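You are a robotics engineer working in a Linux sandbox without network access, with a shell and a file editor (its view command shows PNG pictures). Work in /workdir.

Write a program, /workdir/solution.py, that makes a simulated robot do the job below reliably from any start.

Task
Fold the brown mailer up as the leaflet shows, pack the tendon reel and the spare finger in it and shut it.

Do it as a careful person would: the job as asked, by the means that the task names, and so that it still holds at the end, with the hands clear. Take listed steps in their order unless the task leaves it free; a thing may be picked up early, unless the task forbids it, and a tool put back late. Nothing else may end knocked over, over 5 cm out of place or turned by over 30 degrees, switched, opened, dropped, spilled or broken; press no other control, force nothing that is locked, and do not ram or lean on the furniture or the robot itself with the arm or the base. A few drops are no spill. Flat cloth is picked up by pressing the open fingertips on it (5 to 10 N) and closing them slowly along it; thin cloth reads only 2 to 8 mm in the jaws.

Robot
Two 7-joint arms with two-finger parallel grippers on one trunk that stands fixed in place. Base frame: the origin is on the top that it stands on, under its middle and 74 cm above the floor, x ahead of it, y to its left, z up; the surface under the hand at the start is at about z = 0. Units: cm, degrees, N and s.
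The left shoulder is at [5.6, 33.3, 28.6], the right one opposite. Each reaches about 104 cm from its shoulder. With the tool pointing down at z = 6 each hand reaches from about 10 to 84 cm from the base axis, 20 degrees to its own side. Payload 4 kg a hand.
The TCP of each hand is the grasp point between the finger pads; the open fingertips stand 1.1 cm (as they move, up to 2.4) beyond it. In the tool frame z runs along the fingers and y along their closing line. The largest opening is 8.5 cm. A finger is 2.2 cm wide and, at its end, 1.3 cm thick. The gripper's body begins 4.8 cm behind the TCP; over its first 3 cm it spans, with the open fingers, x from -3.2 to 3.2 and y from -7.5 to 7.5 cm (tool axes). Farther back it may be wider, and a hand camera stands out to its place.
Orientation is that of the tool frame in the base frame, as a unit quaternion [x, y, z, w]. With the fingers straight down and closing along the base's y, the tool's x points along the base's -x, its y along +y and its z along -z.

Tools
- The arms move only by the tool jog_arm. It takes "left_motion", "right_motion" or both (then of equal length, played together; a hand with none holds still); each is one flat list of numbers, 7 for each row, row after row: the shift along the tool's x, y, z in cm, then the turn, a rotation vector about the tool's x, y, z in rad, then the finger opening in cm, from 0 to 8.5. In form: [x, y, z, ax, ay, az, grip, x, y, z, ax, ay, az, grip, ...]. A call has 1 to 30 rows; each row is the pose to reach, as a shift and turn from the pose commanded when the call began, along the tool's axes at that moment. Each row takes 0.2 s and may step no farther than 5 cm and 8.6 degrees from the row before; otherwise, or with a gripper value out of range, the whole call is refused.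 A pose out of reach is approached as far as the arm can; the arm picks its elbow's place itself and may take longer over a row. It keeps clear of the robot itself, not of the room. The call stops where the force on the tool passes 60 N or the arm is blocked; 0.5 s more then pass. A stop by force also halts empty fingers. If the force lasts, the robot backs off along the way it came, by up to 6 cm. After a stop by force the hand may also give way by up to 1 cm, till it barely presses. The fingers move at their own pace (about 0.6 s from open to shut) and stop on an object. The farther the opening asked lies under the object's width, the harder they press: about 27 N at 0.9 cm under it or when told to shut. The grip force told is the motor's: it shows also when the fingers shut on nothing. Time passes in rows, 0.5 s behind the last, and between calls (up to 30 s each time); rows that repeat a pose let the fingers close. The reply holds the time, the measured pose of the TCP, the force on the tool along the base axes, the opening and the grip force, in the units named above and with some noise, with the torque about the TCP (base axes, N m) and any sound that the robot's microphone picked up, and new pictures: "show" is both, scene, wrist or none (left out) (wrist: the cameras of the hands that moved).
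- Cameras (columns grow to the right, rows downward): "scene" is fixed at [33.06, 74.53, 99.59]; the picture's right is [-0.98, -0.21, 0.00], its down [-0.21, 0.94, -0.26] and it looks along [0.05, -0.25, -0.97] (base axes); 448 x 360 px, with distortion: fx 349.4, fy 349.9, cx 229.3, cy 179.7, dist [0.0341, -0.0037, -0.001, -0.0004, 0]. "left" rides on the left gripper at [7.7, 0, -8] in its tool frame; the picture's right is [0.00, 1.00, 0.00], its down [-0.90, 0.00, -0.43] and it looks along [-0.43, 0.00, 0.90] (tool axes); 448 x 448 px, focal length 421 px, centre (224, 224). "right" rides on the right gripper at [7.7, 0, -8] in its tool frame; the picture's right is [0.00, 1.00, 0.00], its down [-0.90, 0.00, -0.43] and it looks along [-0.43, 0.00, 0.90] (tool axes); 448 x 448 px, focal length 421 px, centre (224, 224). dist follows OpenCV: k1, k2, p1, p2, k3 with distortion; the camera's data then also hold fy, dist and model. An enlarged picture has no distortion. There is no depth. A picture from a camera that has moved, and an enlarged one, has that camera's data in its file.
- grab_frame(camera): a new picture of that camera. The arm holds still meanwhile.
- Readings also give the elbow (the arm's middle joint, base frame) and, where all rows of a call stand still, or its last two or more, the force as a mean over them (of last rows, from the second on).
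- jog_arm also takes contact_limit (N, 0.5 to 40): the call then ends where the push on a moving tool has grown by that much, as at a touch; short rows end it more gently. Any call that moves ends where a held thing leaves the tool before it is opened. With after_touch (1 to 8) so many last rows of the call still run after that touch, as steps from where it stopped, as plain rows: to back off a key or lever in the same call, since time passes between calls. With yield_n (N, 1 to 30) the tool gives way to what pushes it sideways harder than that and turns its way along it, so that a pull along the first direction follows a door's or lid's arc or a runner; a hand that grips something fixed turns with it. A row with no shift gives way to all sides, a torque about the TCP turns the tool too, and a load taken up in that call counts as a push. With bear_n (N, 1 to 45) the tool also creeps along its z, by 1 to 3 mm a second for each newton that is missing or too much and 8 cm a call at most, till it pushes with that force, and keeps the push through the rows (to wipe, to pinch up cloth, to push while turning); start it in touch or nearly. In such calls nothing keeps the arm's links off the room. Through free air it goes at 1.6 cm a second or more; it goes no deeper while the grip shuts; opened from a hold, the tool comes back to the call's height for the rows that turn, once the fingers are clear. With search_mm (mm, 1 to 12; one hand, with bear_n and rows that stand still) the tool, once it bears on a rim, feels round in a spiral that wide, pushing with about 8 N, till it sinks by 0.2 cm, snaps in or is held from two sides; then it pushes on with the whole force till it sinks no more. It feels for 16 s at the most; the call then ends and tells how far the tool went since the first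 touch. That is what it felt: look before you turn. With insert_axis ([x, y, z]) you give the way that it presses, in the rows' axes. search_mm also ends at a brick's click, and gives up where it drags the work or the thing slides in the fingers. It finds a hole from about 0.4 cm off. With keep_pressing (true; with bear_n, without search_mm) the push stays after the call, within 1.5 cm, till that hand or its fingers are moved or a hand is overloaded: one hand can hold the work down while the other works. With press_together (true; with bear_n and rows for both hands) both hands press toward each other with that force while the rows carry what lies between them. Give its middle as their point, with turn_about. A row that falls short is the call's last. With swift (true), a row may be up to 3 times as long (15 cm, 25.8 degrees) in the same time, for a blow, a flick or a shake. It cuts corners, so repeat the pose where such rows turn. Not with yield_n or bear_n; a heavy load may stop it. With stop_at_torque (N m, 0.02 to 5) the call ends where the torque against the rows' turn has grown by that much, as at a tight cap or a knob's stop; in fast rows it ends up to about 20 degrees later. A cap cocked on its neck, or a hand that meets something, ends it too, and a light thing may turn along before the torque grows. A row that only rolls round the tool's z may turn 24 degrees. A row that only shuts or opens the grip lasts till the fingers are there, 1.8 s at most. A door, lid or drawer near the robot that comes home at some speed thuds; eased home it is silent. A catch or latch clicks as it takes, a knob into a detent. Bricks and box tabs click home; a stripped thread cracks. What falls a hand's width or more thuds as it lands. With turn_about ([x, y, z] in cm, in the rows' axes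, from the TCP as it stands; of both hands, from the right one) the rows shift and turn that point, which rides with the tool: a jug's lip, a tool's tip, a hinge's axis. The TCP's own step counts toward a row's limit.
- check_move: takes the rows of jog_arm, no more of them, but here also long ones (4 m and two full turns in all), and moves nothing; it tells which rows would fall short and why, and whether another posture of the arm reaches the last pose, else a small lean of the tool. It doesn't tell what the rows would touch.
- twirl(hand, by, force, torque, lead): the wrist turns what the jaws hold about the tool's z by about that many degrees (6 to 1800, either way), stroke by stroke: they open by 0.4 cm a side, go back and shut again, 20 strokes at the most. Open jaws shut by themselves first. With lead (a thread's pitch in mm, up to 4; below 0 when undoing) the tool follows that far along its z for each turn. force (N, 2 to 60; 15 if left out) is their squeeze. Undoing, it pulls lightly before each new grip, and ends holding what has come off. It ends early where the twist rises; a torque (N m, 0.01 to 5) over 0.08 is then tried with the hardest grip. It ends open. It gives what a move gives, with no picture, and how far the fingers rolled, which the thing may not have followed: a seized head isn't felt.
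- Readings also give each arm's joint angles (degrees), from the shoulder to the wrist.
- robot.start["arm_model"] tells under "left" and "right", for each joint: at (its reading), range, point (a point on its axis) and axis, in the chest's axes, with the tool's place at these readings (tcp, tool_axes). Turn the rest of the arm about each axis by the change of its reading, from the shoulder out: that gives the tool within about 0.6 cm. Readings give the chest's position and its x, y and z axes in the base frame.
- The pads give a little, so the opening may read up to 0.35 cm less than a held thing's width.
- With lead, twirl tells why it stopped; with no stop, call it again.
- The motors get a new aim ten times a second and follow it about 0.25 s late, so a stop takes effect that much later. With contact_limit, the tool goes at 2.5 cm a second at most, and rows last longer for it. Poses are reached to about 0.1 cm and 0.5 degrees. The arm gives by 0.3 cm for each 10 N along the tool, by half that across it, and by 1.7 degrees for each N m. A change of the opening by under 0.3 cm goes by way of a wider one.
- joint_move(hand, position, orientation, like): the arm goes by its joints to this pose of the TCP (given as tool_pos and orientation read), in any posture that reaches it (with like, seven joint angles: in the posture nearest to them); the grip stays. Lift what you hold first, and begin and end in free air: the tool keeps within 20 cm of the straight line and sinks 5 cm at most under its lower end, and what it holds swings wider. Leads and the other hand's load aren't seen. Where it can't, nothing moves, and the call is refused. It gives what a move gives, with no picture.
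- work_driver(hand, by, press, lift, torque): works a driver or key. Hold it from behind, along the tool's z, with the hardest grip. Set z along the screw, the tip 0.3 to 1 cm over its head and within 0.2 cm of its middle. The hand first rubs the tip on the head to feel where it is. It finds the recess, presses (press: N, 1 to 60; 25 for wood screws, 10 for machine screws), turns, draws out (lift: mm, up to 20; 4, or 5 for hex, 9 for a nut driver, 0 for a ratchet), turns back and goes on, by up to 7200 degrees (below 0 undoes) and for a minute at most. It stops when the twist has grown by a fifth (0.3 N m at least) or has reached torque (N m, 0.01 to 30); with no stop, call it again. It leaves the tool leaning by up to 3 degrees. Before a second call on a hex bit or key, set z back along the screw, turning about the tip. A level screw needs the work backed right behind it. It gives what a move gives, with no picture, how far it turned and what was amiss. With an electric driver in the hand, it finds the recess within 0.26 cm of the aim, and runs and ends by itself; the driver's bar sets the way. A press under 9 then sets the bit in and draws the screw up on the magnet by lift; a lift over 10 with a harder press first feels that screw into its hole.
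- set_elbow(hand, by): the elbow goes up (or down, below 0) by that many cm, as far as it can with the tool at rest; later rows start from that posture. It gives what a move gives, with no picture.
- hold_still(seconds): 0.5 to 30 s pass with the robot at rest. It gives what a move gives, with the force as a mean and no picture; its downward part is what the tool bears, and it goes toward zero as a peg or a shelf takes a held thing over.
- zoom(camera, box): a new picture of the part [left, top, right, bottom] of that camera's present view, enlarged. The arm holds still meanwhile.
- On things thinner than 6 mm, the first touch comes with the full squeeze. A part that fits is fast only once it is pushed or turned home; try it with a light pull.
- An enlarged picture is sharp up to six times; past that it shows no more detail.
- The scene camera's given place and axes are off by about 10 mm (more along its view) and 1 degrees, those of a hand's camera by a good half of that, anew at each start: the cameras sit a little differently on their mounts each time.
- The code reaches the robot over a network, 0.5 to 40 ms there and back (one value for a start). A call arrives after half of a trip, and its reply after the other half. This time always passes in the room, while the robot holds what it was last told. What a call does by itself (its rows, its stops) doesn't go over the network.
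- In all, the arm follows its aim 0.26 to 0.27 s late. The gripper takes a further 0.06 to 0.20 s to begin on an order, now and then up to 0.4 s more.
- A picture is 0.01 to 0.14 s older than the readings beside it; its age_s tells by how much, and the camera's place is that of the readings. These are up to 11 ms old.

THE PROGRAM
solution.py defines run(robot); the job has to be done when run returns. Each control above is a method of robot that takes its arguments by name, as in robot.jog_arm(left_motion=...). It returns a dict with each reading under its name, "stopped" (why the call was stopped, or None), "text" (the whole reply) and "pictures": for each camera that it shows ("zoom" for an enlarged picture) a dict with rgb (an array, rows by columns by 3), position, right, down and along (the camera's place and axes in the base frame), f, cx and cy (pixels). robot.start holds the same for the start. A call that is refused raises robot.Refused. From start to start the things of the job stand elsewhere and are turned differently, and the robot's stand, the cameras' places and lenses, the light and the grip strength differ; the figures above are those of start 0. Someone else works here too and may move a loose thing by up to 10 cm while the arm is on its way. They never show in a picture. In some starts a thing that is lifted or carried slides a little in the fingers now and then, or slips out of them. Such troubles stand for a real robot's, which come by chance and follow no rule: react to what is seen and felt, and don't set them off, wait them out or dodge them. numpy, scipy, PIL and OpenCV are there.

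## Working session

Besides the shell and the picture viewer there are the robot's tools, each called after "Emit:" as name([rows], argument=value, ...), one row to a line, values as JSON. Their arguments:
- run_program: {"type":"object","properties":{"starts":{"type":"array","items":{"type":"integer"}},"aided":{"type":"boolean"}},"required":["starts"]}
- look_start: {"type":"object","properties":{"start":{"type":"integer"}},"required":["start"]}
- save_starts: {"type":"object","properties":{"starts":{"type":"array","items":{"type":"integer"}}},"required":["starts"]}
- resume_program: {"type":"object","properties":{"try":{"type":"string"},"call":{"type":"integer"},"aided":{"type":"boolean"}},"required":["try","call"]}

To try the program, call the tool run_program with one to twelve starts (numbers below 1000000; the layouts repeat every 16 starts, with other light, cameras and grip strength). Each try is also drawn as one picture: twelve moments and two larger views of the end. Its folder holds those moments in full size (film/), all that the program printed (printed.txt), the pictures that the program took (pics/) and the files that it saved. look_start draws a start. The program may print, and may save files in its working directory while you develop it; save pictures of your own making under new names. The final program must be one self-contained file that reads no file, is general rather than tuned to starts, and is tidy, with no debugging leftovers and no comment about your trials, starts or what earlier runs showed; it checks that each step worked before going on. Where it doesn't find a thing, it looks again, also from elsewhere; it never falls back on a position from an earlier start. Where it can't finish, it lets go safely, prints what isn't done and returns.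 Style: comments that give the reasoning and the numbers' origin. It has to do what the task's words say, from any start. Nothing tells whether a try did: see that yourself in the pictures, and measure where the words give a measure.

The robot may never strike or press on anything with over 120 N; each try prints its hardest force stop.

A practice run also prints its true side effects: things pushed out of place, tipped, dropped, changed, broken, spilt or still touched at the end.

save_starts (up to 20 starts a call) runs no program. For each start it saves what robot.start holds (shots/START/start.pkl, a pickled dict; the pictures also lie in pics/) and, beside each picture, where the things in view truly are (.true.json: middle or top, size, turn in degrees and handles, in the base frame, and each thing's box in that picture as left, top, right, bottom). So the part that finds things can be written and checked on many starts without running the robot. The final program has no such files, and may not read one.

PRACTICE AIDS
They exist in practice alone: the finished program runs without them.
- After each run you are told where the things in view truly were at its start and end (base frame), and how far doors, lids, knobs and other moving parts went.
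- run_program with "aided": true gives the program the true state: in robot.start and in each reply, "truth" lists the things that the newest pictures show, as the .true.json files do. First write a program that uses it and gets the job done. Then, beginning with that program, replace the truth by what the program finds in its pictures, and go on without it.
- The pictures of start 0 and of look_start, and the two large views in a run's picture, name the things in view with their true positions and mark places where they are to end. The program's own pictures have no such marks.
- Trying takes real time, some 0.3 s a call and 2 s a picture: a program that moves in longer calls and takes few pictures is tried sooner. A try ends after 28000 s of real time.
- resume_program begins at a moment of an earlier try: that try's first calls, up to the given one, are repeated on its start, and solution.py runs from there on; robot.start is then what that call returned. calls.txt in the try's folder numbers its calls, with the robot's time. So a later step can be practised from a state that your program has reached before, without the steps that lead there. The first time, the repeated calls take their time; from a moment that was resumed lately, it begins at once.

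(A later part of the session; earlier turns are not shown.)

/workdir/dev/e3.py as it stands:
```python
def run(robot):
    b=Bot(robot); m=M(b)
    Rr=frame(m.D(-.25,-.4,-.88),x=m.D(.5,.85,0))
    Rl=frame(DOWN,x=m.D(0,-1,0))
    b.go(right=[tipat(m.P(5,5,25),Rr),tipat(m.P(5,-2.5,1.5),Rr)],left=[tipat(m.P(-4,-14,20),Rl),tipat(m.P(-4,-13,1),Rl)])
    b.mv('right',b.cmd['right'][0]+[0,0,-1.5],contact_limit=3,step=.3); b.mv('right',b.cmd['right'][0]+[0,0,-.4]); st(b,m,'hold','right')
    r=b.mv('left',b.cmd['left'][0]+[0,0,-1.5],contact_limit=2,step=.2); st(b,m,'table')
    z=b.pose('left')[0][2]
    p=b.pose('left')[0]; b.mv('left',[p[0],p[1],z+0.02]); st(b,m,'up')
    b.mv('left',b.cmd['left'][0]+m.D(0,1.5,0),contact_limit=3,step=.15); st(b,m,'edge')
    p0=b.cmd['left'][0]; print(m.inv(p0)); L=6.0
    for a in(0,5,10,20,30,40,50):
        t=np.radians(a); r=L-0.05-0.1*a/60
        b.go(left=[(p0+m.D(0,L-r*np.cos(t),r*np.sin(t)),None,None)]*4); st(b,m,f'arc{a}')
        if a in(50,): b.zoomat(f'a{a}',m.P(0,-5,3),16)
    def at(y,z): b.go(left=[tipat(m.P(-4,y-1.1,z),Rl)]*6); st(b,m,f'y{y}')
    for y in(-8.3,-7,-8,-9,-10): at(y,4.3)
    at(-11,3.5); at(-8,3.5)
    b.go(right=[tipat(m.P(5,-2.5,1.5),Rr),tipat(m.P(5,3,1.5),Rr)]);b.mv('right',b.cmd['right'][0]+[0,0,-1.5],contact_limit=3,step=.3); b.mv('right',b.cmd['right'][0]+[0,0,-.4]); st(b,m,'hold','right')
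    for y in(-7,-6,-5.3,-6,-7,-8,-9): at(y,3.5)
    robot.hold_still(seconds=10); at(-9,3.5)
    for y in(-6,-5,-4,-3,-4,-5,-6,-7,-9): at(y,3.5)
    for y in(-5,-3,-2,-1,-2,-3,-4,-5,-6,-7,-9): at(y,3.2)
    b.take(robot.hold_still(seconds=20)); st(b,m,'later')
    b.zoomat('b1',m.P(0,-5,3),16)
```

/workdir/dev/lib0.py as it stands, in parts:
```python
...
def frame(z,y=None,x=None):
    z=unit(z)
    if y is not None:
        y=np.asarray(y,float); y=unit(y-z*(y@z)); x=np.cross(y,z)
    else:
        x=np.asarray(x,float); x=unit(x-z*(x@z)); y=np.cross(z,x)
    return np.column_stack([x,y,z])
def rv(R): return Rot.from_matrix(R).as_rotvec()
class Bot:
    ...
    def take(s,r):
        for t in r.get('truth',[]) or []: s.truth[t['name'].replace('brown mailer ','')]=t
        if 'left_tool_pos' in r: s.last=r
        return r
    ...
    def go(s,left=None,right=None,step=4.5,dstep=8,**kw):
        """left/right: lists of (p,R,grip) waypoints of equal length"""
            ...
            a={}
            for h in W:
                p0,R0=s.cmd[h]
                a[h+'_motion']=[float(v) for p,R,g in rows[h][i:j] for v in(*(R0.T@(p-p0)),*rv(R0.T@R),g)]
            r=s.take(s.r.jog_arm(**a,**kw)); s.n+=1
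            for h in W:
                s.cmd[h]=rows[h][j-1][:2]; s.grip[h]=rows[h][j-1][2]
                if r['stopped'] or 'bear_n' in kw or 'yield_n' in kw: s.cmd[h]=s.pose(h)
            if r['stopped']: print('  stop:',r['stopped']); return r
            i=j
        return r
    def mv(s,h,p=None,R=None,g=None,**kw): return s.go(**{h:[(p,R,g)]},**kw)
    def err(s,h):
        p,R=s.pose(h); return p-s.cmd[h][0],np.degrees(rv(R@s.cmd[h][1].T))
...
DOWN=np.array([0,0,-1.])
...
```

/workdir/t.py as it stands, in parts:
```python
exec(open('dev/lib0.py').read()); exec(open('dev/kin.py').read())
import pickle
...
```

Emit:
run_program(starts=[4], aided=true)

```text
start 4: the program ran to its end; ended at 110 s after 55 calls; force stops 0; side effects: none; picture: runs/006_start4/film.png
truly, at the start (base frame, cm): brown mailer middle [29.5, 40.4, 0.1], turned 173.0 degrees; tendon reel middle [62.4, 61.5, 0.9], turned -93.0 degrees; brown mailer inside top [29.4, 40.0, 0.3], turned 173.0 degrees; spare finger middle [40.8, 59.9, 1.0], turned 36.0 degrees; brown mailer tuck flap middle [26.6, 16.7, 0.1], turned to -0.0 degrees (shut 90.0, open 0.0); brown mailer left lid wing middle [37.4, 23.1, 0.1], turned to 0.0 degrees (shut 90.0, open 0.0); brown mailer lid middle [27.5, 24.3, 0.1], turned to -0.0 degrees (shut 90.0, open 0.0); brown mailer left front ear middle [41.0, 47.0, 0.1], turned to -0.0 degrees (shut 90.0, open 0.0); brown mailer left back ear middle [39.1, 31.1, 0.1], turned to 0.0 degrees (shut 90.0, open 0.0); brown mailer front wall middle [30.4, 48.4, 0.1], turned to 0.0 degrees (shut 90.0, open 0.0); brown mailer left outer wall middle [41.1, 38.9, 0.1], turned to -0.0 degrees (shut 90.0, open 0.0); brown mailer left wall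 top middle [44.4, 38.6, 0.1], turned to -0.0 degrees (shut 90.0, open 0.0); brown mailer back wall middle [28.5, 32.3, 0.1], turned to -0.0 degrees (shut 90.0, open 0.0); brown mailer left inner wall middle [47.6, 38.2, 0.1], turned to -0.0 degrees (shut 90.0, open 0.0); brown mailer right lid wing middle [17.6, 25.5, 0.1], turned to 0.0 degrees (shut 90.0, open 0.0); brown mailer right front ear middle [19.8, 49.6, 0.1], turned to -0.0 degrees (shut 90.0, open 0.0)
truly, at the end (base frame, cm): brown mailer middle [29.5, 40.4, 0.1], turned 173.0 degrees; tendon reel middle [62.4, 61.5, 0.9], turned -93.0 degrees; brown mailer inside top [29.4, 40.0, 0.3], turned 173.0 degrees; spare finger middle [40.8, 59.9, 1.0], turned 36.0 degrees; brown mailer front wall middle [30.4, 48.4, 0.1], turned to 0.0 degrees (shut 90.0, open 0.0); brown mailer left front ear middle [41.0, 47.0, 0.1], turned to -0.0 degrees (shut 90.0, open 0.0); brown mailer right outer wall middle [17.8, 41.8, 0.1], turned to -0.0 degrees (shut 90.0, open 0.0); brown mailer right back ear middle [17.9, 33.7, 0.1], turned to 0.0 degrees (shut 90.0, open 0.0); brown mailer back wall middle [28.5, 32.3, 0.1], turned to -0.0 degrees (shut 90.0, open 0.0); brown mailer right wall top middle [14.5, 42.2, 0.1], turned to -0.0 degrees (shut 90.0, open 0.0); brown mailer right front ear middle [19.8, 49.6, 0.1], turned to -0.0 degrees (shut 90.0, open 0.0); brown mailer left outer wall middle [41.1, 38.9, 0.1], turned to -0.0 degrees (shut 90.0, open 0.0); brown mailer right inner wall middle [11.3, 42.6, 0.1], turned to -0.0 degrees (shut 90.0, open 0.0); brown mailer left wall top middle [44.4, 38.6, 0.1], turned to -0.0 degrees (shut 90.0, open 0.0); brown mailer right lid wing middle [17.6, 25.5, 0.1],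 turned to 0.0 degrees (shut 90.0, open 0.0); brown mailer lid middle [27.5, 24.3, 0.1], turned to -0.0 degrees (shut 90.0, open 0.0)
truly, parts that move: brown mailer tuck flap turns from 90 (shut) to 0 (open) degrees: -0 at the start, -0 to -0 on the way, -0 at the end; brown mailer left lid wing turns from 90 (shut) to 0 (open) degrees: 0 at the start, 0 to 0 on the way, 0 at the end; brown mailer lid turns from 90 (shut) to 0 (open) degrees: -0 at the start, -0 to -0 on the way, -0 at the end; brown mailer left front ear turns from 90 (shut) to 0 (open) degrees: -0 at the start, -0 to -0 on the way, -0 at the end; brown mailer left back ear turns from 90 (shut) to 0 (open) degrees: 0 at the start, 0 to 0 on the way, 0 at the end; brown mailer front wall turns from 90 (shut) to 0 (open) degrees: 0 at the start, 0 to 0 on the way, 0 at the end; brown mailer left outer wall turns from 90 (shut) to 0 (open) degrees: -0 at the start, -0 to -0 on the way, -0 at the end; brown mailer left wall top turns from 90 (shut) to 0 (open) degrees: -0 at the start, -0 to -0 on the way, -0 at the end
 173.0 0
y-10 tip [ -4.02 -11.26   7.53] F [0.15 0.03 0.15] {} [0.  0.  0.1] 173.0 0
y-11 tip [ -4.   -12.26   6.66] F [ 0.03  0.   -0.09] {} [0.  0.  0.1] 173.0 0
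y-8 tip [-4.03 -9.24  6.58] F [-0.11  0.35  0.13] {} [0.  0.  0.1] 173.0 0
hold tip [4.99 0.03 8.52] F [0.38 0.15 0.1 ] {} [0.  0.  0.1] 173.0 0
y-7 tip [-4.   -8.3   6.61] F [0.05 0.1  0.01] {} [0.  0.  0.1] 173.0 0
y-6 tip [-3.98 -7.26  6.66] F [ 0.04  0.29 -0.06] {} [0.  0.  0.1] 173.0 0
y-5.3 tip [-4.   -6.61  6.72] F [-0.29 -0.02 -0.18] {} [0.  0.  0.1] 173.0 0
y-6 tip [-4.01 -7.3   6.73] F [-0.06 -0.08  0.24] {} [0.  0.  0.1] 173.0 0
y-7 tip [-3.95 -8.32  6.67] F [-0.27 -0.13 -0.06] {} [0.  0.  0.1] 173.0 0
y-8 tip [-3.99 -9.33  6.65] F [-0.04 -0.44  0.1 ] {} [0.  0.  0.1] 173.0 0
y-9 tip [ -3.92 -10.23   6.65] F [ 0.05 -0.13  0.07] {} [0.  0.  0.1] 173.0 0
y-9 tip [ -3.92 -10.23   6.65] F [0.06 0.14 0.05] {} [0.  0.  0.1] 173.0 0
y-6 tip [-4.   -7.17  6.62] F [-0.09  0.25 -0.05] {} [0.  0.  0.1] 173.0 0
y-5 tip [-3.99 -6.26  6.58] F [-0.09 -0.18  0.05] {} [0.  0.  0.1] 173.0 0
y-4 tip [-3.94 -5.25  6.66] F [-0.01  0.07 -0.02] {} [0.  0.  0.1] 173.0 0
y-3 tip [-3.93 -4.28  6.64] F [-0.02  0.2  -0.03] {} [0.  0.  0.1] 173.0 0
y-4 tip [-4.02 -5.21  6.65] F [ 0.19  0.01 -0.09] {} [0.  0.  0.1] 173.0 0
y-5 tip [-4.03 -6.24  6.66] F [ 0.12 -0.14  0.24] {} [0.  0.  0.1] 173.0 0
y-6 tip [-3.96 -7.22  6.67] F [-0.06 -0.19  0.06] {} [0.  0.  0.1] 173.0 0
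y-7 tip [-3.96 -7.22  6.67] F [-0.5  -0.06 -0.3 ] {} [0.  0.  0.1] 173.0 0
y-9 tip [-3.96 -9.21  6.64] F [0.16 0.07 0.01] {} [0.  0.  0.1] 173.0 0
y-5 tip [-3.94 -7.23  6.48] F [ 0.12 -0.19  0.2 ] {} [0.  0.  0.1] 173.0 0
y-3 tip [-3.95 -7.24  6.5 ] F [-0.16 -0.32 -0.7 ] {} [0.  0.  0.1] 173.0 0
y-2 tip [-3.95 -7.24  6.49] F [ 0.22 -0.17 -0.1 ] {} [0.  0.  0.1] 173.0 0
y-1 tip [-3.95 -7.24  6.49] F [-0.04 -0.51  0.1 ] {} [0.  0.  0.1] 173.0 0
y-2 tip [-3.95 -8.24  6.49] F [-0.04 -0.02 -0.21] {} [0.  0.  0.1] 173.0 0
y-3 tip [-3.87 -9.28  6.51] F [-0.09 -0.03  0.1 ] {} [0.  0.  0.1] 173.0 0
y-4 tip [ -3.91 -10.27   6.51] F [-0.05 -0.23 -0.11] {} [0.  0.  0.1] 173.0 0
y-5 tip [ -3.91 -10.27   6.51] F [-0.37 -0.25 -0.1 ] {} [0.  0.  0.1] 173.0 0
y-6 tip [ -3.91 -10.27   6.51] F [0.46 0.36 0.6 ] {} [0.  0.  0.1] 173.0 0
y-7 tip [ -3.91 -10.27   6.51] F [ 0.23 -1.08  0.5 ] {} [0.  0.  0.1] 173.0 0
y-9 tip [ -3.91 -10.27   6.51] F [-0.93 -0.62  0.4 ] {} [0.  0.  0.1] 173.0 0
later tip [ -3.91 -10.27   6.51] F [-0.02 -0.03 -0.01] {} [0.  0.  0.1] 173.0 0
```

```bash
cd /workdir; head -n 32 runs/006_start4/printed.txt | cut -c1-150
```

```text
hold tip [5.04 0.03 8.69] F [ 0.24 -0.27  0.2 ] {} [0.  0.  0.1] 173.0 0
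table tip [ -3.95 -13.11   2.65] F [0.06 0.31 0.4 ] {} [0.  0.  0.1] 173.0 0
up tip [ -3.92 -13.3    5.78] F [ 0.11 -0.09  0.3 ] {} [0.  0.  0.1] 173.0 0
edge tip [ -3.89 -11.8    5.8 ] F [-0.21  0.07  0.7 ] {} [0.  0.  0.1] 173.0 0
[ -3.96 -11.62   5.07]
arc0 tip [ -3.99 -11.71   5.83] F [-0.09 -0.16  0.04] {} [0.  0.  0.1] 173.0 0
arc5 tip [ -3.99 -11.71   6.36] F [ 0.17 -0.1  -0.08] {} [0.  0.  0.1] 173.0 0
arc10 tip [ -3.94 -11.66   6.9 ] F [-0.02 -0.09  0.11] {} [0.  0.  0.1] 173.0 0
arc20 tip [ -3.94 -11.34   7.89] F [ 0.28  0.37 -0.01] {} [0.  0.  0.1] 173.0 0
arc30 tip [ -3.95 -10.87   8.78] F [-0.19  0.48 -0.1 ] {} [0.  0.  0.1] 173.0 0
arc40 tip [ -3.95 -10.36   9.65] F [0.1  0.06 0.23] {} [0.  0.  0.1] 173.0 0
arc50 tip [-3.9  -9.6  10.32] F [-0.03  0.14  0.12] {} [0.  0.  0.1] 173.0 0
y-8.3 tip [-4.   -9.6   7.48] F [-0.2   0.06 -0.47] {} [0.  0.  0.1] 173.0 0
y-7 tip [-4.05 -8.3   7.47] F [0.02 0.2  0.  ] {} [0.  0.  0.1] 173.0 0
y-8 tip [-4.04 -9.27  7.49] F [ 0.22  0.03 -0.12] {} [0.  0.  0.1] 173.0 0
y-9 tip [ -3.99 -10.25   7.52] F [-0.04 -0.07  0.02] {} [0.  0.  0.1] 173.0 0
y-10 tip [ -4.02 -11.26   7.53] F [0.15 0.03 0.15] {} [0.  0.  0.1] 173.0 0
y-11 tip [ -4.   -12.26   6.66] F [ 0.03  0.   -0.09] {} [0.  0.  0.1] 173.0 0
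y-8 tip [-4.03 -9.24  6.58] F [-0.11  0.35  0.13] {} [0.  0.  0.1] 173.0 0
hold tip [4.99 0.03 8.52] F [0.38 0.15 0.1 ] {} [0.  0.  0.1] 173.0 0
y-7 tip [-4.   -8.3   6.61] F [0.05 0.1  0.01] {} [0.  0.  0.1] 173.0 0
y-6 tip [-3.98 -7.26  6.66] F [ 0.04  0.29 -0.06] {} [0.  0.  0.1] 173.0 0
y-5.3 tip [-4.   -6.61  6.72] F [-0.29 -0.02 -0.18] {} [0.  0.  0.1] 173.0 0
y-6 tip [-4.01 -7.3   6.73] F [-0.06 -0.08  0.24] {} [0.  0.  0.1] 173.0 0
y-7 tip [-3.95 -8.32  6.67] F [-0.27 -0.13 -0.06] {} [0.  0.  0.1] 173.0 0
y-8 tip [-3.99 -9.33  6.65] F [-0.04 -0.44  0.1 ] {} [0.  0.  0.1] 173.0 0
y-9 tip [ -3.92 -10.23   6.65] F [ 0.05 -0.13  0.07] {} [0.  0.  0.1] 173.0 0
y-9 tip [ -3.92 -10.23   6.65] F [0.06 0.14 0.05] {} [0.  0.  0.1] 173.0 0
y-6 tip [-4.   -7.17  6.62] F [-0.09  0.25 -0.05] {} [0.  0.  0.1] 173.0 0
y-5 tip [-3.99 -6.26  6.58] F [-0.09 -0.18  0.05] {} [0.  0.  0.1] 173.0 0
y-4 tip [-3.94 -5.25  6.66] F [-0.01  0.07 -0.02] {} [0.  0.  0.1] 173.0 0
y-3 tip [-3.93 -4.28  6.64] F [-0.02  0.2  -0.03] {} [0.  0.  0.1] 173.0 0
```

```bash
cd /workdir; python3 - <<'E'
s=open('dev/lib0.py').read()
s=s.replace("""            if r['stopped']: print('  stop:',r['stopped']); return r
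""","""            for ln in r['text'].split('\\n'):
                if 'out of reach' in ln: print('  !!',ln); s.short=True
                if 'sound' in ln or 'click' in ln: print('  ~~',ln)
            if getattr(s,'short',False) and getattr(s,'strict',True): print(r['text']); raise SystemExit
            if r['stopped']:
                if 'as much as was asked' not in r['stopped']: print('  stop:',r['stopped'])
                return r
""")
s=s.replace("    def mv(s,","""    def check(s,h,poses):
        p0,R0=s.cmd[h]
        return s.r.check_move(**{h+'_motion':[float(v) for p,R,g in poses for v in(*(R0.T@(p-p0)),*rv(R0.T@R),g)]})
    def mv(s,""")
open('dev/lib0.py','w').write(s)
E
cat > dev/e4.py <<'E'
import re,pickle
def run(robot):
    b=Bot(robot); t0=time.time()
    C=np.array([38,0,42.])
    b.go(left=[([38,30,42],frame(DOWN,x=[1,0,0]),0)])
    b.go(right=[(C,frame(DOWN,x=[0,-1,0]),0)])
    b.go(left=[([38,20,42],frame(DOWN,x=[0,1,0]),0)])
    r=b.check('left',[(C+[0,d,0],frame(DOWN,x=[0,1,0]),0) for d in np.arange(20,5,-.5)])
    print({k:v for k,v in r.items() if k!='text'}); print(r['text'],time.time()-t0)
    r=b.check('left',[(C+[0,0,0],frame(DOWN,x=[0,1,0]),0)]); print(r['text'],time.time()-t0)
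    r=b.check('left',[(C+[0,0,0],frame(DOWN,x=[1,0,0]),0)]); print(r['text'],time.time()-t0)
E
./mk dev/lib0.py dev/e4.py
```

```text
(no output)
```

Emit:
run_program(starts=[13], aided=true)

```text
start 13: the program ran to its end; ended at 9 s after 3 calls; force stops 0; side effects: none; picture: runs/007_start13/film.png
truly, at the start (base frame, cm): brown mailer middle [12.5, 10.9, 0.1], turned -80.0 degrees; tendon reel middle [18.9, 32.5, 0.9], turned -85.0 degrees; brown mailer inside top [12.8, 11.0, 0.3], turned -80.0 degrees; spare finger middle [33.0, 35.0, 1.0], turned -45.0 degrees; leaflet middle [49.2, 5.1, 13.3], turned -93.0 degrees; brown mailer right lid wing middle [30.1, 3.8, 0.1], turned to 0.0 degrees (shut 90.0, open 0.0); brown mailer tuck flap middle [36.0, 14.9, 0.1], turned to -0.0 degrees (shut 90.0, open 0.0); brown mailer lid middle [28.4, 13.6, 0.1], turned to -0.0 degrees (shut 90.0, open 0.0); brown mailer right back ear middle [22.1, 1.7, 0.1], turned to 0.0 degrees (shut 90.0, open 0.0); lid middle [15.0, 62.0, 27.4], turned -90.0 degrees; brown mailer back wall middle [20.5, 12.3, 0.1], turned to -0.0 degrees (shut 90.0, open 0.0); silica gel jar middle [15.0, 62.0, 21.9], turned -90.0 degrees; brown mailer left lid wing middle [26.8, 23.4, 0.1], turned to 0.0 degrees (shut 90.0, open 0.0); brown mailer right outer wall middle [14.4, -0.7, 0.1], turned to -0.0 degrees (shut 90.0, open 0.0); brown mailer right wall top middle [15.0, -3.9, 0.1], turned to -0.0 degrees (shut 90.0, open 0.0); brown mailer right inner wall middle [15.5, -7.1, 0.1], turned to -0.0 degrees (shut 90.0, open 0.0)
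truly, at the end (base frame, cm): brown mailer middle [12.5, 10.9, 0.1], turned -80.0 degrees; tendon reel middle [18.9, 32.5, 0.9], turned -85.0 degrees; brown mailer inside top [12.8, 11.0, 0.3], turned -80.0 degrees; spare finger middle [33.0, 35.0, 1.0], turned -45.0 degrees; leaflet middle [49.2, 5.1, 13.3], turned -93.0 degrees; brown mailer right lid wing middle [30.1, 3.8, 0.1], turned to 0.0 degrees (shut 90.0, open 0.0); brown mailer tuck flap middle [36.0, 14.9, 0.1], turned to -0.0 degrees (shut 90.0, open 0.0); brown mailer right back ear middle [22.1, 1.7, 0.1], turned to 0.0 degrees (shut 90.0, open 0.0); brown mailer lid middle [28.4, 13.6, 0.1], turned to -0.0 degrees (shut 90.0, open 0.0); brown mailer left lid wing middle [26.8, 23.4, 0.1], turned to 0.0 degrees (shut 90.0, open 0.0)
truly, parts that move: brown mailer right lid wing turns from 90 (shut) to 0 (open) degrees: 0 at the start, 0 to 0 on the way, 0 at the end; brown mailer tuck flap turns from 90 (shut) to 0 (open) degrees: -0 at the start, -0 to -0 on the way, -0 at the end; brown mailer lid turns from 90 (shut) to 0 (open) degrees: -0 at the start, -0 to -0 on the way, -0 at the end; brown mailer right back ear turns from 90 (shut) to 0 (open) degrees: 0 at the start, 0 to 0 on the way, 0 at the end; brown mailer back wall turns from 90 (shut) to 0 (open) degrees: -0 at the start, -0 to -0 on the way, -0 at the end; brown mailer left lid wing turns from 90 (shut) to 0 (open) degrees: 0 at the start, 0 to 0 on the way, 0 at the end; brown mailer right outer wall turns from 90 (shut) to 0 (open) degrees: -0 at the start, -0 to -0 on the way, -0 at the end; brown mailer right wall top turns from 90 (shut) to 0 (open) degrees: -0 at the start, -0 to -0 on the way, -0 at the end
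  !! right hand out of reach, approached as far as the arm can: row 12 (row 12: joint 6, 7 at its end (1 is at the shoulder); short by 1.5 cm and 7.0 degrees)
t: 9.2
left_tool_pos: [38.04, 30.09, 42.01]
left_orientation: [1.0, 0.002, -0.002, 0.0]
left_wrist_force: [-0.6, 0.0, -1.3]
left_wrist_torque: [-0.03, 0.01, 0.0]
left_grip_width: 0.0
left_gripper_force: 21.5
left_joint angles: [13.2, 1.0, 8.6, 84.7, -0.2, 94.5, -4.9]
left_elbow: [6.89, 33.24, 70.7]
right_tool_pos: [37.9, 0.25, 40.57]
right_orientation: [-0.661, 0.751, 0.002, -0.001]
right_wrist_force: [0.4, 0.0, -0.1]
right_wrist_torque: [-0.01, -0.01, 0.01]
right_grip_width: 0.0
right_gripper_force: 21.0
right_joint angles: [12.5, 49.2, -102.7, 61.2, 56.0, 117.3, 175.6]
right_elbow: [36.93, -27.59, 56.49]
right hand out of reach, approached as far as the arm can: row 12 (row 12: joint 6, 7 at its end (1 is at the shoulder); short by 1.5 cm and 7.0 degrees)
right joints allow a turn about the tool's z of: [360.0, 0.0]
chest position: [-0.0, -0.01, 28.59]
chest axes: [[1.0, 0.0, 0.0], [0.0, 1.0, 0.0], [0.0, 0.0, 1.0]]
```

```bash
cd /workdir; cat >> dev/lib0.py <<'E'
SH={'left':np.array([6,33,28.58]),'right':np.array([6,-33,28.58])}
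def _Rz(a):
    c,s=np.cos(a),np.sin(a); o=np.zeros_like(a); return np.stack([np.stack([c,-s,o],-1),np.stack([s,c,o],-1),np.stack([o,o,o+1],-1)],-2)
def _Ry(a):
    c,s=np.cos(a),np.sin(a); o=np.zeros_like(a); return np.stack([np.stack([c,o,s],-1),np.stack([o,o+1,o],-1),np.stack([-s,o,c],-1)],-2)
def ik(h,p,R,sw=0.):
    p=np.asarray(p,float); L1,L2=42.08,31.43
    W=p-30.95*R[...,:,2]; v=W-SH[h]; d=np.linalg.norm(v,axis=-1); n=v/d[...,None]
    a=np.arccos(np.clip((L1**2+d**2-L2**2)/(2*L1*d),-1,1))
    up=np.array([0,0,1.])-n*n[...,2:]; up/=np.linalg.norm(up,axis=-1)[...,None]; side=np.cross(n,up)
    sw=np.radians(sw); e=up*np.cos(sw)+side*np.sin(sw)
    u=n*np.cos(a)[...,None]+e*np.sin(a)[...,None]; E=SH[h]+L1*u; f=W-E; f/=np.linalg.norm(f,axis=-1)[...,None]
    sg=np.where((u[...,:2]*n[...,:2]).sum(-1)<0,-1,1)
    q1=np.arctan2(u[...,1]*sg,u[...,0]*sg); q2=np.arccos(u[...,2])*sg; A=_Rz(q1)@_Ry(q2)
    g=np.einsum('...ji,...j->...i',A,f); q3=np.arctan2(g[...,1],g[...,0]); q4=np.arccos(np.clip(g[...,2],-1,1)); A=A@_Rz(q3)@_Ry(q4)
    B=np.swapaxes(A,-1,-2)@R*np.array([-1,-1,1]); q6=np.arccos(np.clip(B[...,2,2],-1,1)); q5=np.arctan2(B[...,1,2],B[...,0,2]); q7=np.arctan2(B[...,2,1],-B[...,2,0])
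    s=1 if h=='left' else -1
    return np.degrees(np.stack([-q1*s,q2,q3*s,q4,q5*s,q6,q7*s],-1)),E,W
def jm(b,h,p,R,flip=False):
    q=ik(h,p,R)[0]
    if flip: q[4]-=180*np.sign(q[4]); q[6]-=180*np.sign(q[6]); q[5]*=-1
    r=b.take(b.r.joint_move(hand=h,position=[float(v) for v in p],orientation=Rot.from_matrix(R).as_quat().tolist(),like=q.tolist())); b.n+=1
    b.cmd[h]=(np.array(p,float),R)
    print('jm',h,q,r[h+'_joint angles'],b.err(h),r['stopped'],r['t']); return r
E
cat > dev/e4.py <<'E'
import re,pickle
def run(robot):
    b=Bot(robot); t0=time.time()
    C=np.array([36,0,35.])
    jm(b,'left',[38,35,35],frame(DOWN,x=[1,0,0]))
    jm(b,'right',C,frame(DOWN,x=[.3,-1,0]))
    b.go(right=[(C,frame(DOWN,x=[0,-1,0]),0)])
    b.go(left=[([36,25,35],frame(DOWN,x=[0,1,0]),0)])
    r=b.check('left',[(C+[0,d,0],frame(DOWN,x=[0,1,0]),0) for d in np.arange(20,5,-.5)])
    print({k:v for k,v in r.items() if k!='text'}); print(r['text'],time.time()-t0)
    r=b.check('left',[(C+[0,0,0],frame(DOWN,x=[0,1,0]),0)]); print(r['text'],time.time()-t0)
    r=b.check('left',[(C+[0,0,0],frame(DOWN,x=[1,0,0]),0)]); print(r['text'],time.time()-t0)
E
./mk dev/lib0.py dev/e4.py
```

```text
(no output)
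```

Emit:
run_program(starts=[13], aided=true)

```text
start 13: the program ran to its end; ended at 25 s after 7 calls; force stops 0; side effects: none; picture: runs/008_start13/film.png
truly, at the start (base frame, cm): brown mailer middle [12.5, 10.9, 0.1], turned -80.0 degrees; tendon reel middle [18.9, 32.5, 0.9], turned -85.0 degrees; brown mailer inside top [12.8, 11.0, 0.3], turned -80.0 degrees; spare finger middle [33.0, 35.0, 1.0], turned -45.0 degrees; leaflet middle [49.2, 5.1, 13.3], turned -93.0 degrees; brown mailer right lid wing middle [30.1, 3.8, 0.1], turned to 0.0 degrees (shut 90.0, open 0.0); brown mailer tuck flap middle [36.0, 14.9, 0.1], turned to -0.0 degrees (shut 90.0, open 0.0); brown mailer lid middle [28.4, 13.6, 0.1], turned to -0.0 degrees (shut 90.0, open 0.0); brown mailer right back ear middle [22.1, 1.7, 0.1], turned to 0.0 degrees (shut 90.0, open 0.0); lid middle [15.0, 62.0, 27.4], turned -90.0 degrees; brown mailer back wall middle [20.5, 12.3, 0.1], turned to -0.0 degrees (shut 90.0, open 0.0); silica gel jar middle [15.0, 62.0, 21.9], turned -90.0 degrees; brown mailer left lid wing middle [26.8, 23.4, 0.1], turned to 0.0 degrees (shut 90.0, open 0.0); brown mailer right outer wall middle [14.4, -0.7, 0.1], turned to -0.0 degrees (shut 90.0, open 0.0); brown mailer right wall top middle [15.0, -3.9, 0.1], turned to -0.0 degrees (shut 90.0, open 0.0); brown mailer right inner wall middle [15.5, -7.1, 0.1], turned to -0.0 degrees (shut 90.0, open 0.0)
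truly, at the end (base frame, cm): brown mailer middle [12.5, 10.9, 0.1], turned -80.0 degrees; tendon reel middle [18.9, 32.5, 0.9], turned -85.0 degrees; brown mailer inside top [12.8, 11.0, 0.3], turned -80.0 degrees; spare finger middle [33.0, 35.0, 1.0], turned -45.0 degrees; leaflet middle [49.2, 5.1, 13.3], turned -93.0 degrees; brown mailer right lid wing middle [30.1, 3.8, 0.1], turned to 0.0 degrees (shut 90.0, open 0.0); brown mailer left lid wing middle [26.8, 23.4, 0.1], turned to 0.0 degrees (shut 90.0, open 0.0); brown mailer tuck flap middle [36.0, 14.9, 0.1], turned to -0.0 degrees (shut 90.0, open 0.0); brown mailer lid middle [28.4, 13.6, 0.1], turned to -0.0 degrees (shut 90.0, open 0.0); brown mailer right back ear middle [22.1, 1.7, 0.1], turned to 0.0 degrees (shut 90.0, open 0.0); brown mailer left back ear middle [18.6, 22.8, 0.1], turned to 0.0 degrees (shut 90.0, open 0.0); brown mailer back wall middle [20.5, 12.3, 0.1], turned to -0.0 degrees (shut 90.0, open 0.0); brown mailer right wall top middle [15.0, -3.9, 0.1], turned to -0.0 degrees (shut 90.0, open 0.0); brown mailer right outer wall middle [14.4, -0.7, 0.1], turned to -0.0 degrees (shut 90.0, open 0.0); brown mailer right inner wall middle [15.5, -7.1, 0.1], turned to -0.0 degrees (shut 90.0, open 0.0); brown mailer left outer wall middle [10.5, 22.5, 0.1], turned to -0.0 degrees (shut 90.0, open 0.0)
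truly, parts that move: brown mailer right lid wing turns from 90 (shut) to 0 (open) degrees: 0 at the start, 0 to 0 on the way, 0 at the end; brown mailer tuck flap turns from 90 (shut) to 0 (open) degrees: -0 at the start, -0 to -0 on the way, -0 at the end; brown mailer lid turns from 90 (shut) to 0 (open) degrees: -0 at the start, -0 to -0 on the way, -0 at the end; brown mailer right back ear turns from 90 (shut) to 0 (open) degrees: 0 at the start, 0 to 0 on the way, 0 at the end; brown mailer back wall turns from 90 (shut) to 0 (open) degrees: -0 at the start, -0 to -0 on the way, -0 at the end; brown mailer left lid wing turns from 90 (shut) to 0 (open) degrees: 0 at the start, 0 to 0 on the way, 0 at the end; brown mailer right outer wall turns from 90 (shut) to 0 (open) degrees: -0 at the start, -0 to -0 on the way, -0 at the end; brown mailer right wall top turns from 90 (shut) to 0 (open) degrees: -0 at the start, -0 to -0 on the way, -0 at the end
p', 'centre': [36.0, 14.9, 0.1], 'handles': [[37.8, 15.2, 0.1]], 'moves': 'turns', 'axis': [0.17, -0.99, 0.0], 'pivot': [33.3, 14.4, 0.1], 'now': -0.0, 'shut_open': [90.0, 0.0]}, {'name': 'brown mailer lid', 'centre': [28.4, 13.6, 0.1], 'moves': 'turns', 'axis': [0.17, -0.99, 0.0], 'pivot': [23.5, 12.8, 0.1], 'now': -0.0, 'shut_open': [90.0, 0.0]}, {'name': 'brown mailer right back ear', 'centre': [22.1, 1.7, 0.1], 'handles': [[22.0, 0.0, 0.1]], 'moves': 'turns', 'axis': [-0.99, -0.17, 0.0], 'pivot': [21.9, 4.0, 0.1], 'now': 0.0, 'shut_open': [90.0, 0.0]}, {'name': 'brown mailer left back ear', 'centre': [18.6, 22.8, 0.1], 'handles': [[17.9, 24.4, 0.1]], 'moves': 'turns', 'axis': [0.99, 0.17, 0.0], 'pivot': [19.2, 20.6, 0.1], 'now': 0.0, 'shut_open': [90.0, 0.0]}, {'name': 'brown mailer back wall', 'centre': [20.5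, 12.3, 0.1], 'moves': 'turns', 'axis': [0.17, -0.99, 0.0], 'pivot': [17.5, 11.8, 0.1], 'now': -0.0, 'shut_open': [90.0, 0.0]}, {'name': 'brown mailer right wall top', 'centre': [15.0, -3.9, 0.1], 'moves': 'turns', 'axis': [-0.99, -0.17, 0.0], 'pivot': [14.9, -3.6, 0.1], 'now': -0.0, 'shut_open': [90.0, 0.0]}, {'name': 'brown mailer right outer wall', 'centre': [14.4, -0.7, 0.1], 'moves': 'turns', 'axis': [-0.99, -0.17, 0.0], 'pivot': [13.9, 2.3, 0.1], 'now': -0.0, 'shut_open': [90.0, 0.0]}, {'name': 'brown mailer right inner wall', 'centre': [15.5, -7.1, 0.1], 'handles': [[15.9, -9.3, 0.1]], 'moves': 'turns', 'axis': [-0.99, -0.17, 0.0], 'pivot': [15.0, -4.2, 0.1], 'now': -0.0, 'shut_open': [90.0, 0.0]}, {'name': 'lid', 'centre': [15.0, 62.0, 27.4], 'size': [6.1, 6.1, 1.5], 'yaw': -90.0, 'tilt': 0, 'foot_top_z': [26.7, 28.2]}], 'pictures': {}}
left hand would fall short: row 19, 20, 21, 22, 23, 24, 25, 26, 27, 28, 29, 30 (row 19: the arm would meet the other arm; short by 0.5 cm and 0.0 degrees; no clear posture reaches the last pose from here; it does with the tool turned by [-11.0, -11.0, 0.0] degrees about the base axes) 18.18508553504944
left hand would fall short: row 1 (row 1: the arm would meet the other arm; short by 12.5 cm and 0.0 degrees; no clear posture reaches the last pose from here; it does with the tool turned by [0.0, 30.0, 0.0] degrees about the base axes) 18.54552960395813
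left hand would fall short: row 1 (row 1: the arm would meet the other arm; short by 11.4 cm and 41.0 degrees; no clear posture reaches the last pose from here; it does with the tool turned by [-30.0, 0.0, 0.0] degrees about the base axes) 18.93733501434326
```

```bash
cd /workdir; cut -c1-900 runs/008_start13/printed.txt | head -3; python3 - <<'E'
import re
s=open('/workdir/runs/008_start13/printed.txt').read()
i=s.find("{'"); print(re.findall(r"'([a-z_ ]+)':",s[i:s.find("'truth'")]))
E
```

```text
jm left [-3.58  1.34  0.   97.26 -0.   81.4   3.58] [4.2, 0.9, 8.4, 97.7, -0.3, 81.3, 4.3] (array([-0.05, -0.02,  0.03]), array([-0.23, -0.23, -0.11])) None 8.0
jm right [  47.73   18.39    0.     76.29   -0.     85.32 -121.03] [48.4, 18.3, 1.3, 76.4, -0.4, 85.2, -120.3] (array([0.03, 0.02, 0.01]), array([ 0.02, -0.16,  0.23])) None 21.3
{'stopped': None, 'left hand would fall short': 'row 19, 20, 21, 22, 23, 24, 25, 26, 27, 28, 29, 30 (row 19: the arm would meet the other arm; short by 0.5 cm and 0.0 degrees; no clear posture reaches the last pose from here; it does with the tool turned by [-11.0, -11.0, 0.0] degrees about the base axes)', 'truth': [{'name': 'brown mailer', 'centre': [12.5, 10.9, 0.1], 'size': [17.4, 10.2, 0.2], 'yaw': -80.0, 'tilt': 0, 'foot_top_z': [0.0, 0.3]}, {'name': 'tendon reel', 'centre': [18.9, 32.5, 0.9], 'size': [5.0, 5.0, 1.7], 'yaw': -85.0, 'tilt': 0, 'foot_top_z': [0.0, 1.7]}, {'name': 'brown mailer inside', 'top': [12.8, 11.0, 0.3], 'size': [13.2, 7.6], 'yaw': -80.0}, {'name': 'spare finger', 'centre': [33.0, 35.0, 1.0], 'size': [11.5, 1.8, 1.9], 'yaw': -45.0, 'tilt': 0, 'foot_top_z': [0.0, 1.9]}, {'name': 'leaflet', 'centre': [49.2, 5.1, 13.3], 'size': [42.0, 19.3, 26.5], 'yaw': -93.0, '
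['stopped', 'left hand would fall short']
```

```bash
cd /workdir; sed -i 's/Rr=frame(m.D(-.25,-.4,-.88),x=m.D(.5,.85,0))/Rr=frame(m.D(-.2,-.45,-.87),x=m.D(1,0,0))/' dev/e3.py; ./mk dev/lib0.py dev/e3.py
```

```text
(no output)
```

Emit:
run_program(starts=[4], aided=true)

```text
start 4: the program ran to its end; ended at 5 s after 1 calls; force stops 0; side effects: none; picture: runs/009_start4/film.png
truly, at the start (base frame, cm): brown mailer middle [29.5, 40.4, 0.1], turned 173.0 degrees; tendon reel middle [62.4, 61.5, 0.9], turned -93.0 degrees; brown mailer inside top [29.4, 40.0, 0.3], turned 173.0 degrees; spare finger middle [40.8, 59.9, 1.0], turned 36.0 degrees; brown mailer tuck flap middle [26.6, 16.7, 0.1], turned to -0.0 degrees (shut 90.0, open 0.0); brown mailer left lid wing middle [37.4, 23.1, 0.1], turned to 0.0 degrees (shut 90.0, open 0.0); brown mailer lid middle [27.5, 24.3, 0.1], turned to -0.0 degrees (shut 90.0, open 0.0); brown mailer left front ear middle [41.0, 47.0, 0.1], turned to -0.0 degrees (shut 90.0, open 0.0); brown mailer left back ear middle [39.1, 31.1, 0.1], turned to 0.0 degrees (shut 90.0, open 0.0); brown mailer front wall middle [30.4, 48.4, 0.1], turned to 0.0 degrees (shut 90.0, open 0.0); brown mailer left outer wall middle [41.1, 38.9, 0.1], turned to -0.0 degrees (shut 90.0, open 0.0); brown mailer left wall top middle [44.4, 38.6, 0.1], turned to -0.0 degrees (shut 90.0, open 0.0); brown mailer back wall middle [28.5, 32.3, 0.1], turned to -0.0 degrees (shut 90.0, open 0.0); brown mailer left inner wall middle [47.6, 38.2, 0.1], turned to -0.0 degrees (shut 90.0, open 0.0); brown mailer right lid wing middle [17.6, 25.5, 0.1], turned to 0.0 degrees (shut 90.0, open 0.0); brown mailer right front ear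 middle [19.8, 49.6, 0.1], turned to -0.0 degrees (shut 90.0, open 0.0)
truly, at the end (base frame, cm): brown mailer middle [29.5, 40.4, 0.1], turned 173.0 degrees; tendon reel middle [62.4, 61.5, 0.9], turned -93.0 degrees; brown mailer inside top [29.4, 40.0, 0.3], turned 173.0 degrees; spare finger middle [40.8, 59.9, 1.0], turned 36.0 degrees; brown mailer front wall middle [30.4, 48.4, 0.1], turned to 0.0 degrees (shut 90.0, open 0.0); brown mailer right outer wall middle [17.8, 41.8, 0.1], turned to -0.0 degrees (shut 90.0, open 0.0); brown mailer left front ear middle [41.0, 47.0, 0.1], turned to -0.0 degrees (shut 90.0, open 0.0); brown mailer right back ear middle [17.9, 33.7, 0.1], turned to 0.0 degrees (shut 90.0, open 0.0); brown mailer right wall top middle [14.5, 42.2, 0.1], turned to -0.0 degrees (shut 90.0, open 0.0); brown mailer right front ear middle [19.8, 49.6, 0.1], turned to -0.0 degrees (shut 90.0, open 0.0); brown mailer back wall middle [28.5, 32.3, 0.1], turned to -0.0 degrees (shut 90.0, open 0.0); brown mailer right inner wall middle [11.3, 42.6, 0.1], turned to -0.0 degrees (shut 90.0, open 0.0); brown mailer left outer wall middle [41.1, 38.9, 0.1], turned to -0.0 degrees (shut 90.0, open 0.0); brown mailer left wall top middle [44.4, 38.6, 0.1], turned to -0.0 degrees (shut 90.0, open 0.0); brown mailer right lid wing middle [17.6, 25.5, 0.1], turned to 0.0 degrees (shut 90.0, open 0.0); brown mailer lid middle [27.5, 24.3, 0.1], turned to -0.0 degrees (shut 90.0, open 0.0)
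truly, parts that move: brown mailer tuck flap turns from 90 (shut) to 0 (open) degrees: -0 at the start, -0 to -0 on the way, -0 at the end; brown mailer left lid wing turns from 90 (shut) to 0 (open) degrees: 0 at the start, 0 to 0 on the way, 0 at the end; brown mailer lid turns from 90 (shut) to 0 (open) degrees: -0 at the start, -0 to -0 on the way, -0 at the end; brown mailer left front ear turns from 90 (shut) to 0 (open) degrees: -0 at the start, -0 to -0 on the way, -0 at the end; brown mailer left back ear turns from 90 (shut) to 0 (open) degrees: 0 at the start, 0 to 0 on the way, 0 at the end; brown mailer front wall turns from 90 (shut) to 0 (open) degrees: 0 at the start, 0 to 0 on the way, 0 at the end; brown mailer left outer wall turns from 90 (shut) to 0 (open) degrees: -0 at the start, -0 to -0 on the way, -0 at the end; brown mailer left wall top turns from 90 (shut) to 0 (open) degrees: -0 at the start, -0 to -0 on the way, -0 at the end
  !! right hand out of reach, approached as far as the arm can: row 18 (row 18: the arm would meet the other arm; short by 0.9 cm and 0.0 degrees)
t: 5.3
left_tool_pos: [34.98, 53.03, 6.48]
left_orientation: [0.748, 0.663, 0.0, 0.0]
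left_wrist_force: [-0.1, 0.7, -1.2]
left_wrist_torque: [-0.01, 0.01, 0.03]
left_grip_width: 0.0
left_gripper_force: 20.0
left_joint angles: [-16.6, 30.6, 24.8, 123.7, -24.9, 30.5, -23.1]
left_elbow: [26.35, 39.54, 64.89]
right_tool_pos: [23.97, 40.94, 8.32]
right_orientation: [0.082, 0.964, 0.228, 0.111]
right_wrist_force: [0.1, -0.4, -0.9]
right_wrist_torque: [0.06, -0.01, 0.01]
right_grip_width: 0.0
right_gripper_force: 20.3
right_joint angles: [83.9, 56.4, 7.5, 65.7, 8.5, 31.1, 82.8]
right_elbow: [10.01, 1.82, 52.05]
right hand out of reach, approached as far as the arm can: row 18 (row 18: the arm would meet the other arm; short by 0.9 cm and 0.0 degrees)
left joints allow a turn about the tool's z of: [0.0, -100.0]
right joints allow a turn about the tool's z of: [200.0, -120.0]
chest position: [-0.02, 0.0, 28.58]
chest axes: [[1.0, 0.0, 0.0], [0.0, 1.0, 0.0], [0.0, 0.0, 1.0]]
```

```bash
cd /workdir; head -n 30 runs/009_start4/printed.txt | cut -c1-150
```

```text
  !! right hand out of reach, approached as far as the arm can: row 18 (row 18: the arm would meet the other arm; short by 0.9 cm and 0.0 degrees)
t: 5.3
left_tool_pos: [34.98, 53.03, 6.48]
left_orientation: [0.748, 0.663, 0.0, 0.0]
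left_wrist_force: [-0.1, 0.7, -1.2]
left_wrist_torque: [-0.01, 0.01, 0.03]
left_grip_width: 0.0
left_gripper_force: 20.0
left_joint angles: [-16.6, 30.6, 24.8, 123.7, -24.9, 30.5, -23.1]
left_elbow: [26.35, 39.54, 64.89]
right_tool_pos: [23.97, 40.94, 8.32]
right_orientation: [0.082, 0.964, 0.228, 0.111]
right_wrist_force: [0.1, -0.4, -0.9]
right_wrist_torque: [0.06, -0.01, 0.01]
right_grip_width: 0.0
right_gripper_force: 20.3
right_joint angles: [83.9, 56.4, 7.5, 65.7, 8.5, 31.1, 82.8]
right_elbow: [10.01, 1.82, 52.05]
right hand out of reach, approached as far as the arm can: row 18 (row 18: the arm would meet the other arm; short by 0.9 cm and 0.0 degrees)
left joints allow a turn about the tool's z of: [0.0, -100.0]
right joints allow a turn about the tool's z of: [200.0, -120.0]
chest position: [-0.02, 0.0, 28.58]
chest axes: [[1.0, 0.0, 0.0], [0.0, 1.0, 0.0], [0.0, 0.0, 1.0]]
```

```bash
cd /workdir; sed -i 's/Rr=frame(m.D(-.2,-.45,-.87),x=m.D(1,0,0))/Rr=frame(m.D(.05,-.5,-.87),x=m.D(-1,0,0))/; s/m.P(5,/m.P(2,/g' dev/e3.py; sed -i 's/    b.go(right=\[tipat(m.P(2,5,25),Rr)/    jm(b,"right",*tipat(m.P(2,15,25),Rr)[:2])\n&/' dev/e3.py; ./mk dev/lib0.py dev/e3.py
```

```text
(no output)
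```

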